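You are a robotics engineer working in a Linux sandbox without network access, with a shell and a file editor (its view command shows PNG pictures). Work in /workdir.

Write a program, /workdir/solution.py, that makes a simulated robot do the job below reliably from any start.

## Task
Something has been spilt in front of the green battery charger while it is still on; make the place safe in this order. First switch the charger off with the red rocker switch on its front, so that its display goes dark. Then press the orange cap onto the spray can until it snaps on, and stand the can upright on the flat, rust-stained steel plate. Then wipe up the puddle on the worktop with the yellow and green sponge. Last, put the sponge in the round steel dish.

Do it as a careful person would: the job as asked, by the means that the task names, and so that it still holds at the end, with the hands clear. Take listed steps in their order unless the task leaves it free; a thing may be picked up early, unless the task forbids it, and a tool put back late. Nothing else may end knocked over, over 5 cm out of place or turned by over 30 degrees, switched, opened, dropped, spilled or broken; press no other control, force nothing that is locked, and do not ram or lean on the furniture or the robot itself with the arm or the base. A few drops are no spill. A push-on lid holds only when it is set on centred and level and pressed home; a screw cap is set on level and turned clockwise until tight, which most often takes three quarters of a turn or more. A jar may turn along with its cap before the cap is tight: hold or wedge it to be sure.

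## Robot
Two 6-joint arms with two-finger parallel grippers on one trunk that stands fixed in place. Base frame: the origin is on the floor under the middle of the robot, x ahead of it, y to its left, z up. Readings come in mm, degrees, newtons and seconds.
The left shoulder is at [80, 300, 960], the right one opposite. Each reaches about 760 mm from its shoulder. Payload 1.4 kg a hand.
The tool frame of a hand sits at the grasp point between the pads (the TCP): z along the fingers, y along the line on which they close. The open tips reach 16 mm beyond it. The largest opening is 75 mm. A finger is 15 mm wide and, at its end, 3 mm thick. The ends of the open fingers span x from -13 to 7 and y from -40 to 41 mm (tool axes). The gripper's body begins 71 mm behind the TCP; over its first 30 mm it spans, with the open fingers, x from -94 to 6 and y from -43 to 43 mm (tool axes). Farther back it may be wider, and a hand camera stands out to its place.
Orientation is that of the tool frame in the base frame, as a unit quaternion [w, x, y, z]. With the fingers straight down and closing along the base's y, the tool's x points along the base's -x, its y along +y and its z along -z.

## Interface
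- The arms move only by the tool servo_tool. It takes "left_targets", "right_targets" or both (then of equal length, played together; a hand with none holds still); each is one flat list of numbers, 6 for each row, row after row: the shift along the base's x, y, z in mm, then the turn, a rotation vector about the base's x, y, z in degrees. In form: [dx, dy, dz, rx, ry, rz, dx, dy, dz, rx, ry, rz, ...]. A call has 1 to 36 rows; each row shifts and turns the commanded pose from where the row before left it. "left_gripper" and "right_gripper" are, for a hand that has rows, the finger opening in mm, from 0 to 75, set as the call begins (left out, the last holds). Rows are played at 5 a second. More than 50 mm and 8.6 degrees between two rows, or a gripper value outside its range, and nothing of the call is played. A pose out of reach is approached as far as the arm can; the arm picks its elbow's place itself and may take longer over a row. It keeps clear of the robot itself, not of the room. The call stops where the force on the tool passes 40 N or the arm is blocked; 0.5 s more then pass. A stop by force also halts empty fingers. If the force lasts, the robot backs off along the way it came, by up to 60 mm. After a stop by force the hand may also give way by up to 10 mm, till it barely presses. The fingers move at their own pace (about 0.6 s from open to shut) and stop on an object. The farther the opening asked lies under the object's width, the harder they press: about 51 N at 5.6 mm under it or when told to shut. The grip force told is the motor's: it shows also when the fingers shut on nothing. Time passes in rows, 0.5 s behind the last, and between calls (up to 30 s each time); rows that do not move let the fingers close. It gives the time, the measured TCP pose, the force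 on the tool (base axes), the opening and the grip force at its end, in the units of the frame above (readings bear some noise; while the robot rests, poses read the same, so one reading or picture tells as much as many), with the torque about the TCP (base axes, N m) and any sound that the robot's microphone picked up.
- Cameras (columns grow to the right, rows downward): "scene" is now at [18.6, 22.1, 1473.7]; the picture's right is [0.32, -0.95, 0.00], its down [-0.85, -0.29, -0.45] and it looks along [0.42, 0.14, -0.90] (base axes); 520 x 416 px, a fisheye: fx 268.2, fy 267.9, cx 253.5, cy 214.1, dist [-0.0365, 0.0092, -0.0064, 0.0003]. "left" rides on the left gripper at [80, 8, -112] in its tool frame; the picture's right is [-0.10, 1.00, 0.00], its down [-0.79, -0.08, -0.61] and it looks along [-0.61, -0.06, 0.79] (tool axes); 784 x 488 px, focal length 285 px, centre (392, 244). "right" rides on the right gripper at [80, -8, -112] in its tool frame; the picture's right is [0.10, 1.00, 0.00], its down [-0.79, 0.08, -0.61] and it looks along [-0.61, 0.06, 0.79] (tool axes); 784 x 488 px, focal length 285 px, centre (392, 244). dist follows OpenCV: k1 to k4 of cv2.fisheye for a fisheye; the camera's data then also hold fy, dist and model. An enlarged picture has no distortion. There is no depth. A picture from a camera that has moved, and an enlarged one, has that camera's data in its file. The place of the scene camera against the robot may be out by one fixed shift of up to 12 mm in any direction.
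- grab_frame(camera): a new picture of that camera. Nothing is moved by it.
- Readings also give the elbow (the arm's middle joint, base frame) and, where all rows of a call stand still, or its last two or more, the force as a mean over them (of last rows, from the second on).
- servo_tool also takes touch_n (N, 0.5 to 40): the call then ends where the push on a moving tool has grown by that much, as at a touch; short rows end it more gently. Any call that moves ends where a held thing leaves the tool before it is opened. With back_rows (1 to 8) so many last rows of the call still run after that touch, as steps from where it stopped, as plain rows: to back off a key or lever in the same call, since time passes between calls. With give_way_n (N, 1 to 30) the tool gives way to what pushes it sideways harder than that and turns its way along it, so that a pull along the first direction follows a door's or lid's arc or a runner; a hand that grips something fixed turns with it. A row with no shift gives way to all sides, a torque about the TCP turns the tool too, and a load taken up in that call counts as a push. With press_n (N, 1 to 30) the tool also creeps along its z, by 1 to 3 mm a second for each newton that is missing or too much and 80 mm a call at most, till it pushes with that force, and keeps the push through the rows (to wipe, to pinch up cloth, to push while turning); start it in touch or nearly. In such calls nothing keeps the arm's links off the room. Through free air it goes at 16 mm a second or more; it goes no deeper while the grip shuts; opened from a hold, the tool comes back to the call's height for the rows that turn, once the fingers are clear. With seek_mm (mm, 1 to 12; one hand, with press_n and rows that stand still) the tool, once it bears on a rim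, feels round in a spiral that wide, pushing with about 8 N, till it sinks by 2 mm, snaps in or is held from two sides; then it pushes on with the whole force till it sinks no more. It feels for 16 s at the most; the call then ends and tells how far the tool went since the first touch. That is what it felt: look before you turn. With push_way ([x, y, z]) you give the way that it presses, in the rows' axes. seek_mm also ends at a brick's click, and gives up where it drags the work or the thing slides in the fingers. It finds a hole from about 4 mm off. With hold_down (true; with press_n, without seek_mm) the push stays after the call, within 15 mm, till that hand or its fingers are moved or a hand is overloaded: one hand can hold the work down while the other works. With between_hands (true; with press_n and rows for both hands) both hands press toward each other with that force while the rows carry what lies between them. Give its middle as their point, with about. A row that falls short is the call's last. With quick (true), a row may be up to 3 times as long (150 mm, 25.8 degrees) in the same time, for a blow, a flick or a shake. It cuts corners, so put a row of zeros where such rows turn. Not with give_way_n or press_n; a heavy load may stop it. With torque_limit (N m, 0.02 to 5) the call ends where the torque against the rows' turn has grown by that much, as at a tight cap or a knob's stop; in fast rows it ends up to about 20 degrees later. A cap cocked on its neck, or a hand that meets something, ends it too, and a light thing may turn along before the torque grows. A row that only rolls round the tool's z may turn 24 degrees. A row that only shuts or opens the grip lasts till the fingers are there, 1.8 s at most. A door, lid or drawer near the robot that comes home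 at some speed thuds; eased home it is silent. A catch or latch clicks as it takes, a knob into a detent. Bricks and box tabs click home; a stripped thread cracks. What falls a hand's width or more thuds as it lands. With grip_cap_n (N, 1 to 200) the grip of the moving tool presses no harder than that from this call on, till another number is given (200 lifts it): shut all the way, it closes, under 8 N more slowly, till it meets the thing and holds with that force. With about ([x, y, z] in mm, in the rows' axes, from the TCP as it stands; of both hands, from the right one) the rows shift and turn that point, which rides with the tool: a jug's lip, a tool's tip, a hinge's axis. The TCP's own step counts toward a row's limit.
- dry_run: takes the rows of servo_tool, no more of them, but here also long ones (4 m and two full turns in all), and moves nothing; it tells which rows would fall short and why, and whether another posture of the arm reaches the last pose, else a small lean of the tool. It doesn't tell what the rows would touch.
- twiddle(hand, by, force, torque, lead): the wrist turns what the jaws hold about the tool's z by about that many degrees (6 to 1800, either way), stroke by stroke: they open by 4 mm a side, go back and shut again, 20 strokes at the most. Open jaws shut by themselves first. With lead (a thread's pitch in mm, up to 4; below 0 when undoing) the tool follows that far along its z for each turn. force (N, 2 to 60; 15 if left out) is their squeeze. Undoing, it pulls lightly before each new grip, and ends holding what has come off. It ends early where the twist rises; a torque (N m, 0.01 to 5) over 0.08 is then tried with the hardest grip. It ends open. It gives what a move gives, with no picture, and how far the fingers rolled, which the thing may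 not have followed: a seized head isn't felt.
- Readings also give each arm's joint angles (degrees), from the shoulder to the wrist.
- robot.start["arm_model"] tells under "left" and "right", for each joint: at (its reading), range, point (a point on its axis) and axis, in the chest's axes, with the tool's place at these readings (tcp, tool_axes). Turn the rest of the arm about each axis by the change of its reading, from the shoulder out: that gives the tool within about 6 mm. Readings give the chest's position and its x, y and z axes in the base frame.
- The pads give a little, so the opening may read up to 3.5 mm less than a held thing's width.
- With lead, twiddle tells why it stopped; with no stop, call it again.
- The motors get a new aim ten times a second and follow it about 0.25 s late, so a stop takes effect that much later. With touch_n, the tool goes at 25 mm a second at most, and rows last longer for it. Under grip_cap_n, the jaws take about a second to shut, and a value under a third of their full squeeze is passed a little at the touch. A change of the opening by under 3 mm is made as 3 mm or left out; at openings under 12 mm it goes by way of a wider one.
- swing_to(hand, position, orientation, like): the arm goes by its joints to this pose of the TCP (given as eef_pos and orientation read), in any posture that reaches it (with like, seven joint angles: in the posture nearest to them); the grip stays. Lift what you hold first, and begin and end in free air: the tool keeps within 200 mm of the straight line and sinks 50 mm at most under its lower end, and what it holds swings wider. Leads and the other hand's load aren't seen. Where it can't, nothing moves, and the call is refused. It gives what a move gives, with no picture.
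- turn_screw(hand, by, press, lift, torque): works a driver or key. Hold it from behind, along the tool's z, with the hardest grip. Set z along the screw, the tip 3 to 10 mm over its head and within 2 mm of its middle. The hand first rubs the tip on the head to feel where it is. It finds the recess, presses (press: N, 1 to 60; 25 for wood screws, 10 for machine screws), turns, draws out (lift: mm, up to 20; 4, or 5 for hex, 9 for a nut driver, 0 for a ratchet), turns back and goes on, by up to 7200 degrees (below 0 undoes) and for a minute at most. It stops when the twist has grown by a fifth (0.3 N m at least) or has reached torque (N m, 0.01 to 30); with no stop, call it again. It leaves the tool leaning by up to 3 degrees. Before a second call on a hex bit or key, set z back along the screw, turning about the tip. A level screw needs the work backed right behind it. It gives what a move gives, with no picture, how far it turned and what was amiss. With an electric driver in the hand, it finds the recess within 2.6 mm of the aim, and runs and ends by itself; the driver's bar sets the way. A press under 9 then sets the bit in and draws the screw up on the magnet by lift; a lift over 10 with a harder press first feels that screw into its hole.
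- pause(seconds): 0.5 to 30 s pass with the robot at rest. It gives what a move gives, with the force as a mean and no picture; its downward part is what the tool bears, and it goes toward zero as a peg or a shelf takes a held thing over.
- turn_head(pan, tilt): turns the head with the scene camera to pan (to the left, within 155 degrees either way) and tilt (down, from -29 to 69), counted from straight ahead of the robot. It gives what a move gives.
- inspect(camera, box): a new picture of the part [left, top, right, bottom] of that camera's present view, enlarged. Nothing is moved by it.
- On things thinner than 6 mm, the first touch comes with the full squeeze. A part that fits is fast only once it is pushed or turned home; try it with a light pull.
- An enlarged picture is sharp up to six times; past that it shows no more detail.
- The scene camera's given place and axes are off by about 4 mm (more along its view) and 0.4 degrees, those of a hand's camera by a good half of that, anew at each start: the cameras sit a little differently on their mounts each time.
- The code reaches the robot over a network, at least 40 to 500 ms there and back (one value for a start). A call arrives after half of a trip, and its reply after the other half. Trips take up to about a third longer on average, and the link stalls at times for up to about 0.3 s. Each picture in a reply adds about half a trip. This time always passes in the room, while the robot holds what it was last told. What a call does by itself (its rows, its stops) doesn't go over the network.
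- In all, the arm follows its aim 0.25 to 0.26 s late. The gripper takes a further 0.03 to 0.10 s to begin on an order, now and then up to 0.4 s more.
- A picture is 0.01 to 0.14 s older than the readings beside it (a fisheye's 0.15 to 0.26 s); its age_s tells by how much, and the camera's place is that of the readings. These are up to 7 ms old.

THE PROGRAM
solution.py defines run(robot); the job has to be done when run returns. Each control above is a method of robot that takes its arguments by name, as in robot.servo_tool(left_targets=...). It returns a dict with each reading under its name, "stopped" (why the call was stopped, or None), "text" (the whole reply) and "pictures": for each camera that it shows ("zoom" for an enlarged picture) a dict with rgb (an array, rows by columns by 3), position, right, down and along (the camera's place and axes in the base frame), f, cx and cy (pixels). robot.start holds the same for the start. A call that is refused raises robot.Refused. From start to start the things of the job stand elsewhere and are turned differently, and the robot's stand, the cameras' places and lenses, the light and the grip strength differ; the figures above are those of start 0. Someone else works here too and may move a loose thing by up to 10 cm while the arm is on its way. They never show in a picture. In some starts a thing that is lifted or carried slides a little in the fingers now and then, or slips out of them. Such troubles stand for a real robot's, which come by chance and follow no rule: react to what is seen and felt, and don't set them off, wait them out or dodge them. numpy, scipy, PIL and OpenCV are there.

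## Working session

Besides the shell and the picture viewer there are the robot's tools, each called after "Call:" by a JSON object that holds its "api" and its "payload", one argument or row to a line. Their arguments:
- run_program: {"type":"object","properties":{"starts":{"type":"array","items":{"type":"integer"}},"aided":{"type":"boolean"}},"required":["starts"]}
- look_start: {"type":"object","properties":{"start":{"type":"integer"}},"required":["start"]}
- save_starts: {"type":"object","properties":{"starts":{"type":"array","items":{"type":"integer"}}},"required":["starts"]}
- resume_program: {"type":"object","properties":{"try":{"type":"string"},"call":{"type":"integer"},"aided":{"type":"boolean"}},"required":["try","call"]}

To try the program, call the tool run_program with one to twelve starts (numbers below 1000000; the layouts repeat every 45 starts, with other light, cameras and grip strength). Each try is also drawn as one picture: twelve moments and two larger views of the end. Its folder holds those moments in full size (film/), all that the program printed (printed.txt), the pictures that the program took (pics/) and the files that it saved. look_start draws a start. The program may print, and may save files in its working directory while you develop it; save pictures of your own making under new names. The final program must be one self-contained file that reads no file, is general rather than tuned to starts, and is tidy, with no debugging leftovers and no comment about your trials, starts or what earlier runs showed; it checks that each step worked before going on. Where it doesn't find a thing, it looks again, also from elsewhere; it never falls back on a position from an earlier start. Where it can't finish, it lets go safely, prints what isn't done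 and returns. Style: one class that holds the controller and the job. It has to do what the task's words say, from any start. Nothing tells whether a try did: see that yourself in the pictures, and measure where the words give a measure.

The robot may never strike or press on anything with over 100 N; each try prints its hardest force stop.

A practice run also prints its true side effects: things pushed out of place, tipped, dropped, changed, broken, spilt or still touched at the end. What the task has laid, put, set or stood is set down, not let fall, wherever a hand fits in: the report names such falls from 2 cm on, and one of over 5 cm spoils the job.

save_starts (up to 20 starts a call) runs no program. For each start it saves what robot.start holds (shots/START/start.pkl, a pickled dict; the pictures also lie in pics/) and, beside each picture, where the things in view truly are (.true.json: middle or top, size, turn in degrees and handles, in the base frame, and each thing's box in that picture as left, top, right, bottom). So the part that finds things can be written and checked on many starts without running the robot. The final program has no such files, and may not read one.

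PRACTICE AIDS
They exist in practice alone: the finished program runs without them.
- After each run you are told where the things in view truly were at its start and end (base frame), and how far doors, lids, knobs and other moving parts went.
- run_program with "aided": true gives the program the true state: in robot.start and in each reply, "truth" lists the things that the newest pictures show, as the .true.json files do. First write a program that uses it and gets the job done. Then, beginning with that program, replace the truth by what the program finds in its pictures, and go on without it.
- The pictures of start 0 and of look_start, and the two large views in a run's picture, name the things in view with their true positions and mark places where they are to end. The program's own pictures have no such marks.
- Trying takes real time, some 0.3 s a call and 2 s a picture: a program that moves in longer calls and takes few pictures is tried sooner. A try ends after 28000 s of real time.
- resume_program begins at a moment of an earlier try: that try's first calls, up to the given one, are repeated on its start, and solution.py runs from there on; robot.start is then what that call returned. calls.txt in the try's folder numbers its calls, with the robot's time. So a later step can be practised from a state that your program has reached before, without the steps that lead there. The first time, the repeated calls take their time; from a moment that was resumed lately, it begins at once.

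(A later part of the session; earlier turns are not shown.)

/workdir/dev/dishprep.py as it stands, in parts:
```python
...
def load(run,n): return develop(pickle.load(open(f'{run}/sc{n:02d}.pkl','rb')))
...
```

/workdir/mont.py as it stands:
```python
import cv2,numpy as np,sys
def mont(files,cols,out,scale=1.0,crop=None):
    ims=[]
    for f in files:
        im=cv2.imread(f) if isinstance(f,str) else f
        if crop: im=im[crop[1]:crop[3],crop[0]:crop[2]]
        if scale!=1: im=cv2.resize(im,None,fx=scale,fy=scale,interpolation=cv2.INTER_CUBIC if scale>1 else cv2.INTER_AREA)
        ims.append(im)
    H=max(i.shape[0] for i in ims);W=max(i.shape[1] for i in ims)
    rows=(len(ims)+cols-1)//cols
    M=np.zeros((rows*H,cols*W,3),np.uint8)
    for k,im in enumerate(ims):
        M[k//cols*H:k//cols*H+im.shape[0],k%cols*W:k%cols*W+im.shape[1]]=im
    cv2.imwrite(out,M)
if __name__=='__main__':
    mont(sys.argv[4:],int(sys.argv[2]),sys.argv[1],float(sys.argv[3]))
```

View /workdir/ends_067.png

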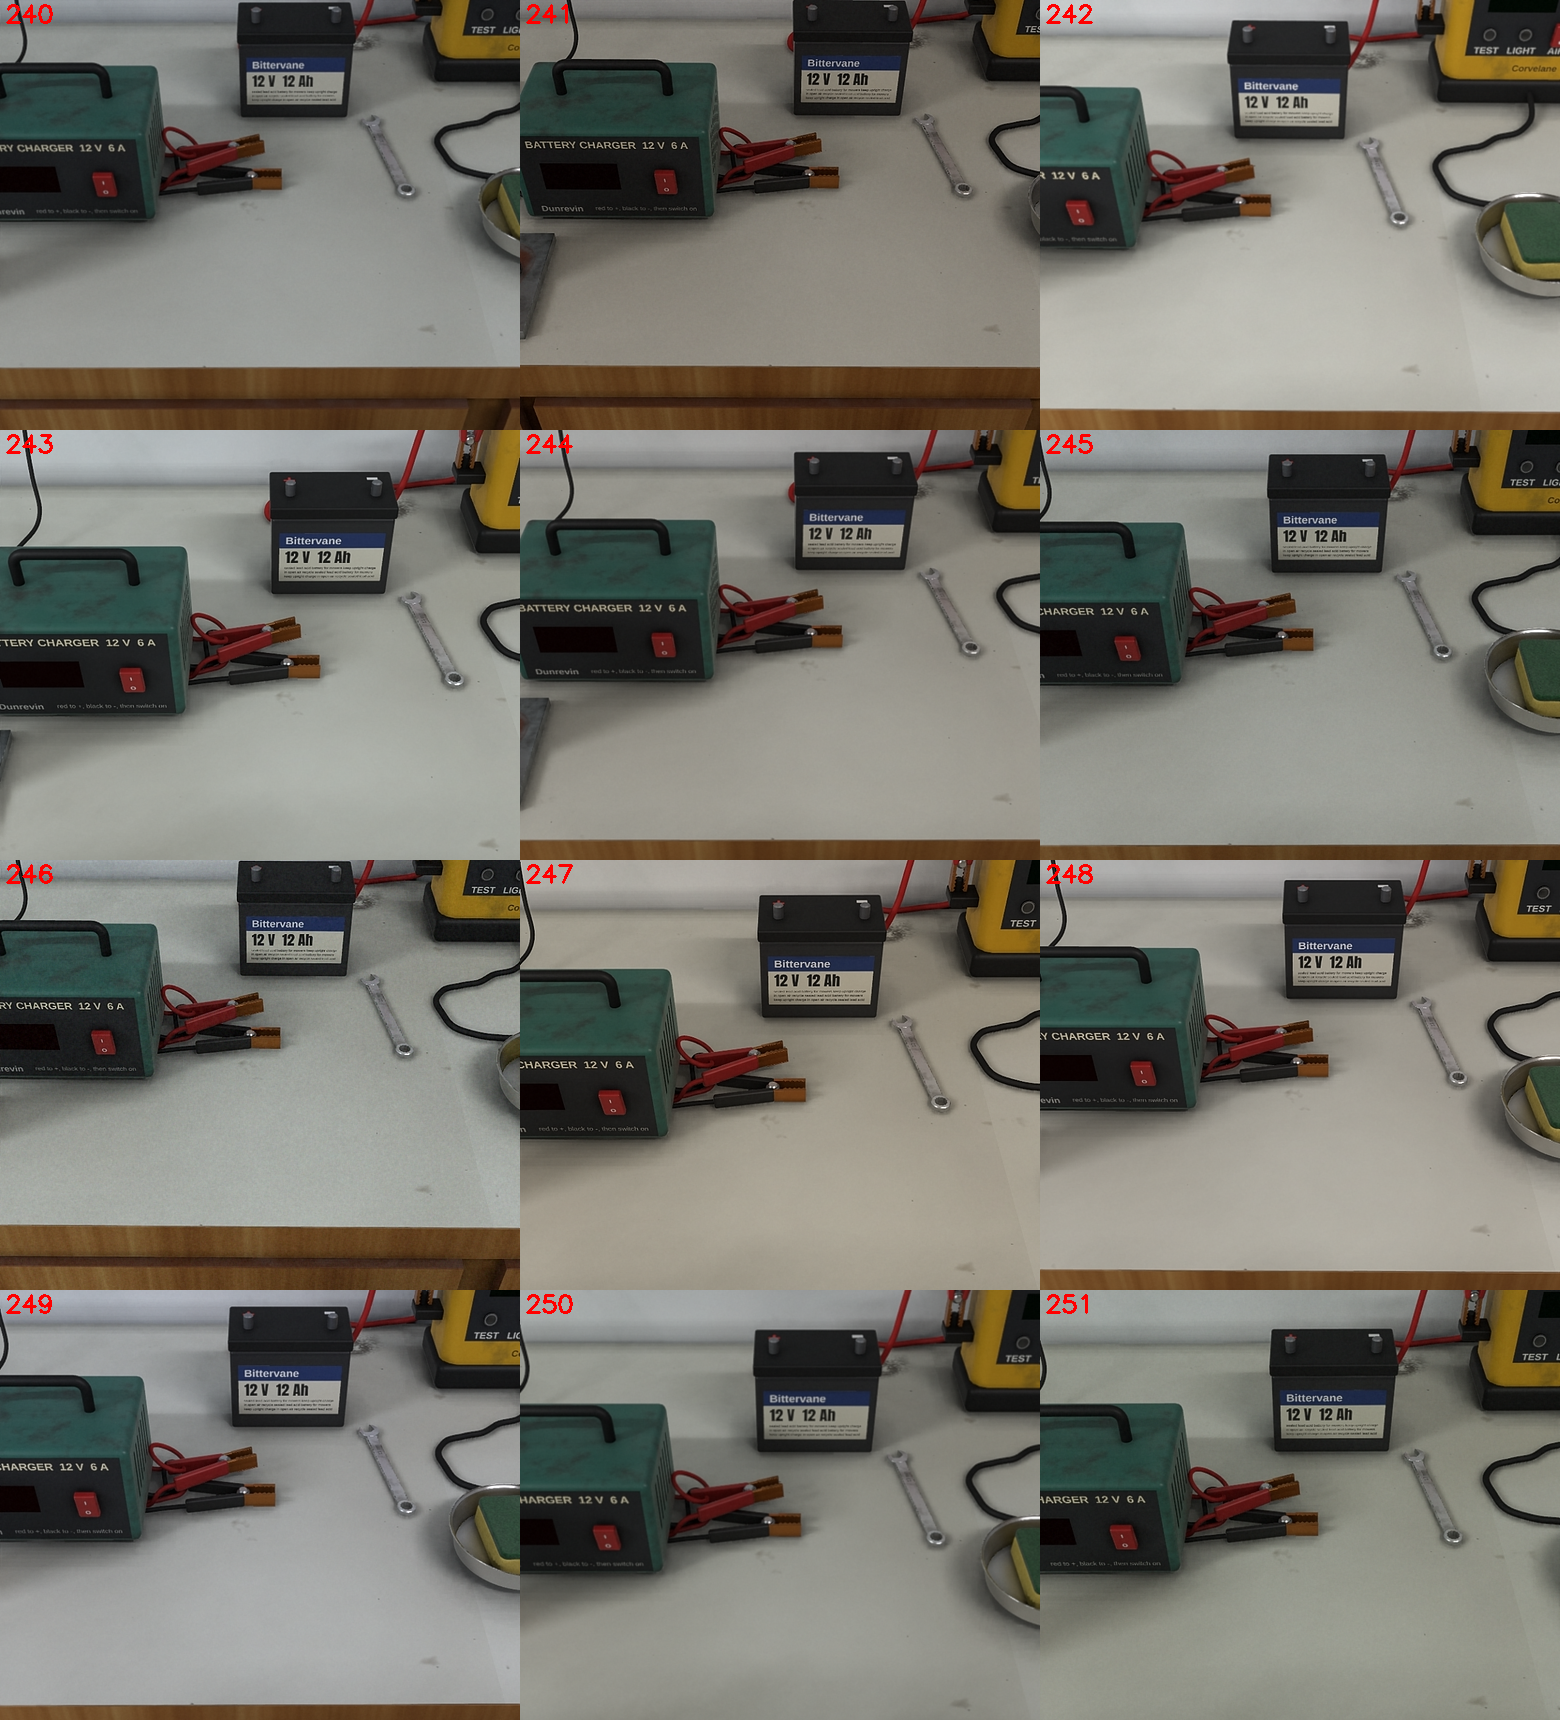

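View /workdir/ends_068.png

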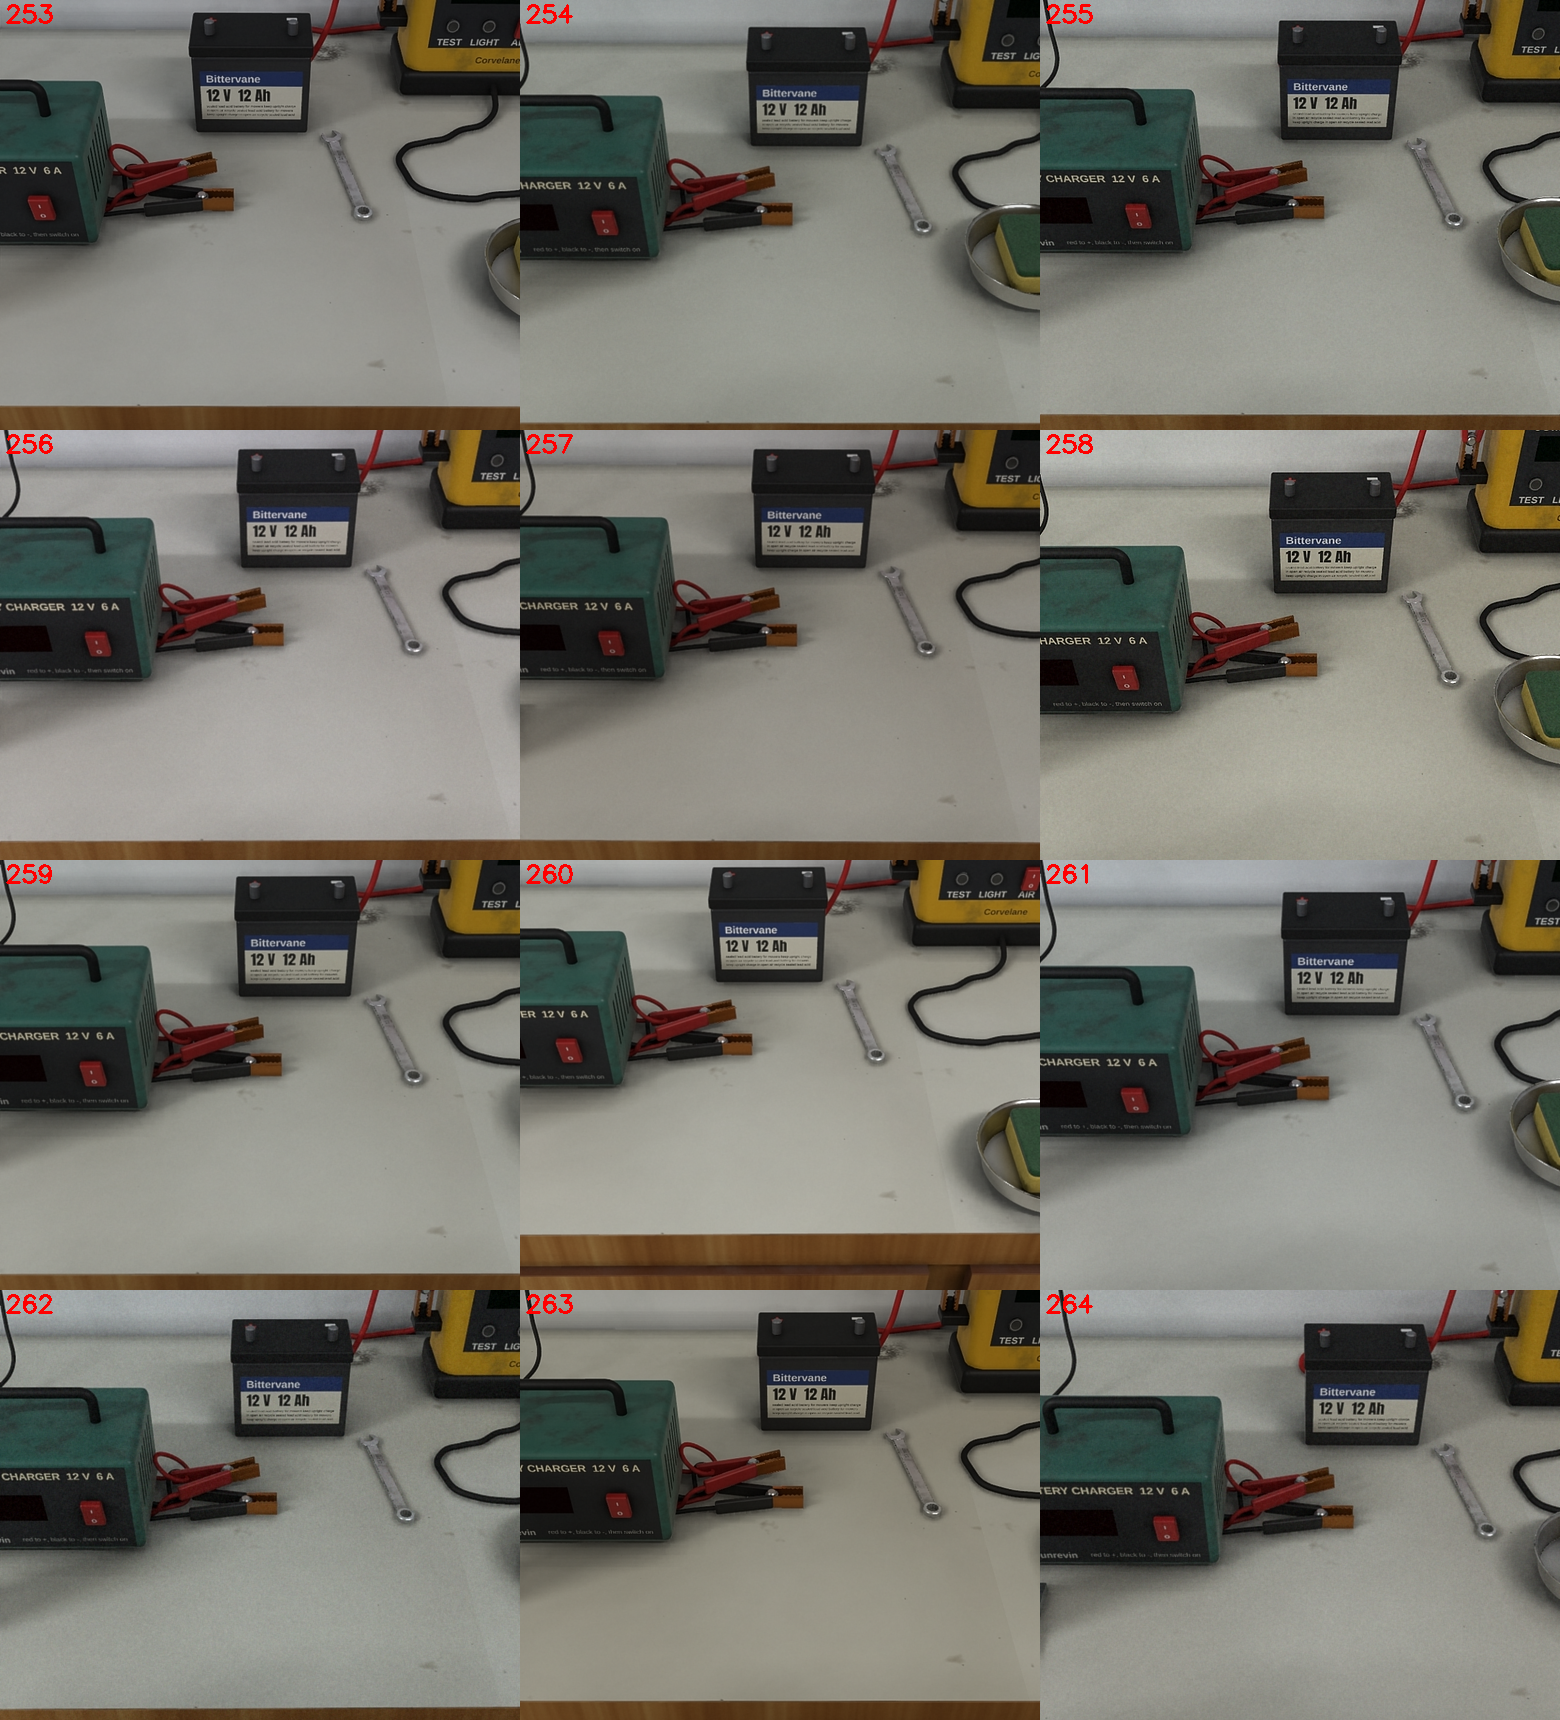

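View /workdir/runs/067_start243/film.png

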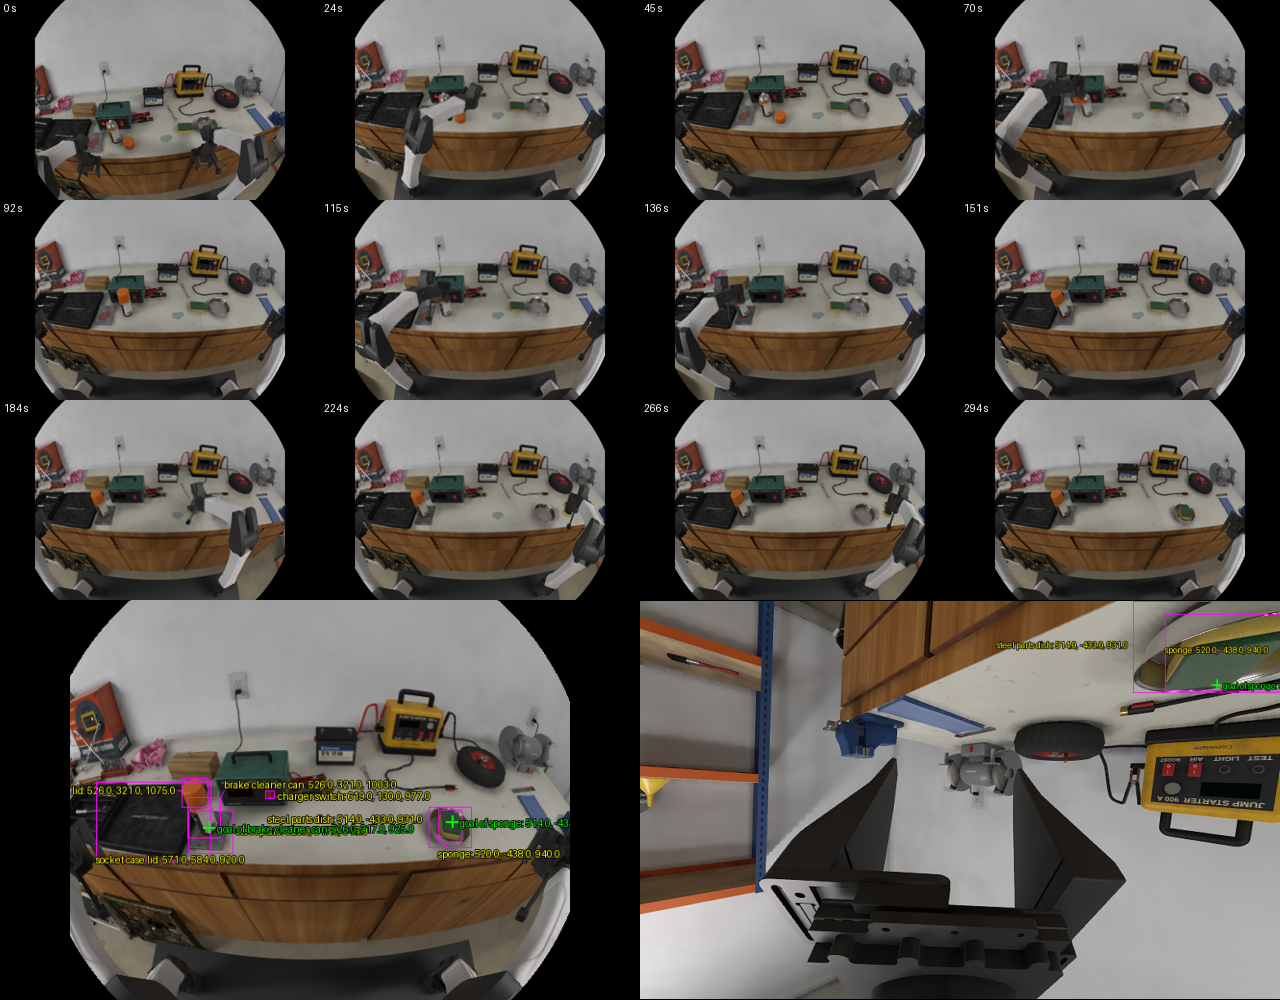

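```bash
cd /workdir && sed -n '118,213p' runs/067_start243/calls.txt | tr '\n' ';' ; echo; ls runs/067_start243/pics | grep png | tr '\n' ' ' | tail -c 1200; python3 - <<'E'
import json,glob
for f in sorted(glob.glob('/workdir/runs/067_start243/pics/*_zoom.json'))[-32:]:
    j=json.load(open(f)); print(f[-13:], [round(v) for v in j['position']], [round(v,2) for v in j['along']])
E
```

```text
118 148.1 s grab_frame;119 148.2 s inspect;120 148.8 s inspect;121 149.5 s inspect;122 151.0 s turn_head;123 151.1 s grab_frame;124 151.2 s inspect;125 153.5 s turn_head;126 153.7 s grab_frame;127 153.8 s inspect;128 154.4 s inspect;129 155.1 s inspect;130 160.2 s servo_tool;131 164.5 s servo_tool;132 164.6 s inspect;133 164.9 s grab_frame;134 165.1 s inspect;135 167.1 s servo_tool;136 167.2 s inspect;137 167.5 s inspect;138 169.2 s servo_tool;139 170.6 s servo_tool;140 172.0 s servo_tool;141 172.1 s inspect;142 172.4 s inspect;143 174.1 s servo_tool;144 176.3 s servo_tool;145 177.5 s servo_tool;146 180.9 s servo_tool;147 182.6 s servo_tool;148 184.2 s servo_tool;149 190.0 s servo_tool;150 191.8 s servo_tool;151 193.2 s servo_tool;152 195.0 s servo_tool;153 198.6 s servo_tool;154 199.6 s turn_head;155 199.7 s grab_frame;156 199.8 s inspect;157 200.4 s inspect;158 200.9 s inspect;159 203.0 s servo_tool;160 207.2 s servo_tool;161 207.3 s inspect;162 207.6 s inspect;163 209.6 s servo_tool;164 209.7 s inspect;165 210.0 s inspect;166 211.5 s servo_tool;167 211.6 s inspect;168 211.9 s inspect;169 213.6 s servo_tool;170 215.6 s servo_tool;171 216.8 s servo_tool;172 218.0 s servo_tool;173 220.0 s servo_tool;174 223.6 s servo_tool;175 224.7 s turn_head;176 224.8 s grab_frame;177 224.9 s inspect;178 225.5 s inspect;179 226.1 s inspect;180 233.1 s servo_tool;181 233.2 s inspect;182 234.9 s servo_tool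;183 242.7 s servo_tool;184 250.5 s servo_tool;185 257.7 s servo_tool;186 260.9 s servo_tool;187 265.3 s servo_tool;188 266.4 s turn_head;189 266.5 s grab_frame;190 266.6 s inspect;191 267.2 s inspect;192 267.8 s inspect;193 268.3 s inspect;194 269.8 s servo_tool;195 270.9 s turn_head;196 271.0 s grab_frame;197 271.1 s inspect;198 271.7 s inspect;199 272.2 s inspect;200 275.1 s servo_tool;201 276.3 s servo_tool;202 276.4 s inspect;203 278.3 s servo_tool;204 284.1 s servo_tool;205 286.0 s servo_tool;206 287.4 s servo_tool;207 289.0 s servo_tool;208 291.8 s servo_tool;209 292.9 s turn_head;210 293.0 s grab_frame;211 293.1 s inspect;212 293.6 s inspect;213 294.2 s inspect;
png 021_zoom.png 032_zoom.png 036_scene.png 037_zoom.png 038_zoom.png 039_zoom.png 043_zoom.png 044_zoom.png 046_zoom.png 047_zoom.png 049_zoom.png 050_zoom.png 054_zoom.png 058_zoom.png 059_zoom.png 061_zoom.png 062_zoom.png 069_zoom.png 070_zoom.png 079_scene.png 080_zoom.png 081_zoom.png 082_zoom.png 084_scene.png 085_zoom.png 086_zoom.png 087_zoom.png 091_zoom.png 092_zoom.png 097_zoom.png 098_zoom.png 105_zoom.png 106_zoom.png 109_zoom.png 111_zoom.png 114_zoom.png 116_zoom.png 118_zoom.png 120_zoom.png 121_zoom.png 123_zoom.png 133_scene.png 134_zoom.png 135_zoom.png 136_zoom.png 138_scene.png 139_zoom.png 140_zoom.png 141_zoom.png 143_scene.png 144_zoom.png 146_scene.png 147_zoom.png 148_zoom.png 149_zoom.png 153_zoom.png 154_right.png 155_zoom.png 157_zoom.png 158_zoom.png 162_zoom.png 163_zoom.png 179_scene.png 180_zoom.png 181_zoom.png 182_zoom.png 185_zoom.png 186_zoom.png 188_zoom.png 189_zoom.png 192_zoom.png 193_zoom.png 202_scene.png 203_zoom.png 204_zoom.png 205_zoom.png 207_zoom.png 217_scene.png 218_zoom.png 219_zoom.png 220_zoom.png 221_zoom.png 224_scene.png 225_zoom.png 226_zoom.png 227_zoom.png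 230_zoom.png 239_scene.png 240_zoom.png 241_zoom.png 242_zoom.png 148_zoom.json [45, 0, 1500] [0.71, -0.0, -0.71]
149_zoom.json [45, 0, 1500] [0.71, -0.0, -0.71]
153_zoom.json [45, 0, 1500] [0.71, -0.0, -0.71]
155_zoom.json [504, -134, 1009] [0.48, -0.88, 0.03]
157_zoom.json [45, 0, 1500] [0.71, -0.0, -0.71]
158_zoom.json [523, -159, 960] [0.41, -0.91, 0.03]
162_zoom.json [45, 0, 1500] [0.71, -0.0, -0.71]
163_zoom.json [526, -159, 959] [0.4, -0.92, 0.05]
180_zoom.json [45, 0, 1500] [0.71, -0.0, -0.71]
181_zoom.json [45, 0, 1500] [0.71, -0.0, -0.71]
182_zoom.json [45, 0, 1500] [0.71, -0.0, -0.71]
185_zoom.json [45, 0, 1500] [0.71, -0.0, -0.71]
186_zoom.json [452, -223, 1007] [0.96, -0.28, -0.01]
188_zoom.json [45, 0, 1500] [0.71, -0.0, -0.71]
189_zoom.json [475, -235, 965] [0.96, -0.29, -0.02]
192_zoom.json [45, 0, 1500] [0.71, -0.0, -0.71]
193_zoom.json [475, -236, 965] [0.96, -0.29, -0.03]
203_zoom.json [45, 0, 1500] [0.71, -0.0, -0.71]
204_zoom.json [45, 0, 1500] [0.71, -0.0, -0.71]
205_zoom.json [45, 0, 1500] [0.71, -0.0, -0.71]
207_zoom.json [45, 0, 1500] [0.71, -0.0, -0.71]
218_zoom.json [45, 0, 1500] [0.71, -0.0, -0.71]
219_zoom.json [45, 0, 1500] [0.71, -0.0, -0.71]
220_zoom.json [45, 0, 1500] [0.71, -0.0, -0.71]
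221_zoom.json [45, 0, 1500] [0.71, -0.0, -0.71]
225_zoom.json [45, 0, 1500] [0.71, -0.0, -0.71]
226_zoom.json [45, 0, 1500] [0.71, -0.0, -0.71]
227_zoom.json [45, 0, 1500] [0.71, -0.0, -0.71]
230_zoom.json [380, -405, 992] [0.97, -0.23, -0.03]
240_zoom.json [45, 0, 1500] [0.71, -0.0, -0.71]
241_zoom.json [45, 0, 1500] [0.71, -0.0, -0.71]
242_zoom.json [45, 0, 1500] [0.71, -0.0, -0.71]
```

```bash
cd /workdir && P=runs/067_start243/pics && python3 mont.py m243.png 3 0.55 $P/153_zoom.png $P/162_zoom.png $P/163_zoom.png $P/182_zoom.png $P/185_zoom.png $P/192_zoom.png $P/205_zoom.png $P/220_zoom.png $P/242_zoom.png && python3 -c "
import cv2; print(cv2.imread('m243.png').shape)"
```

```text
(858, 1293, 3)
```

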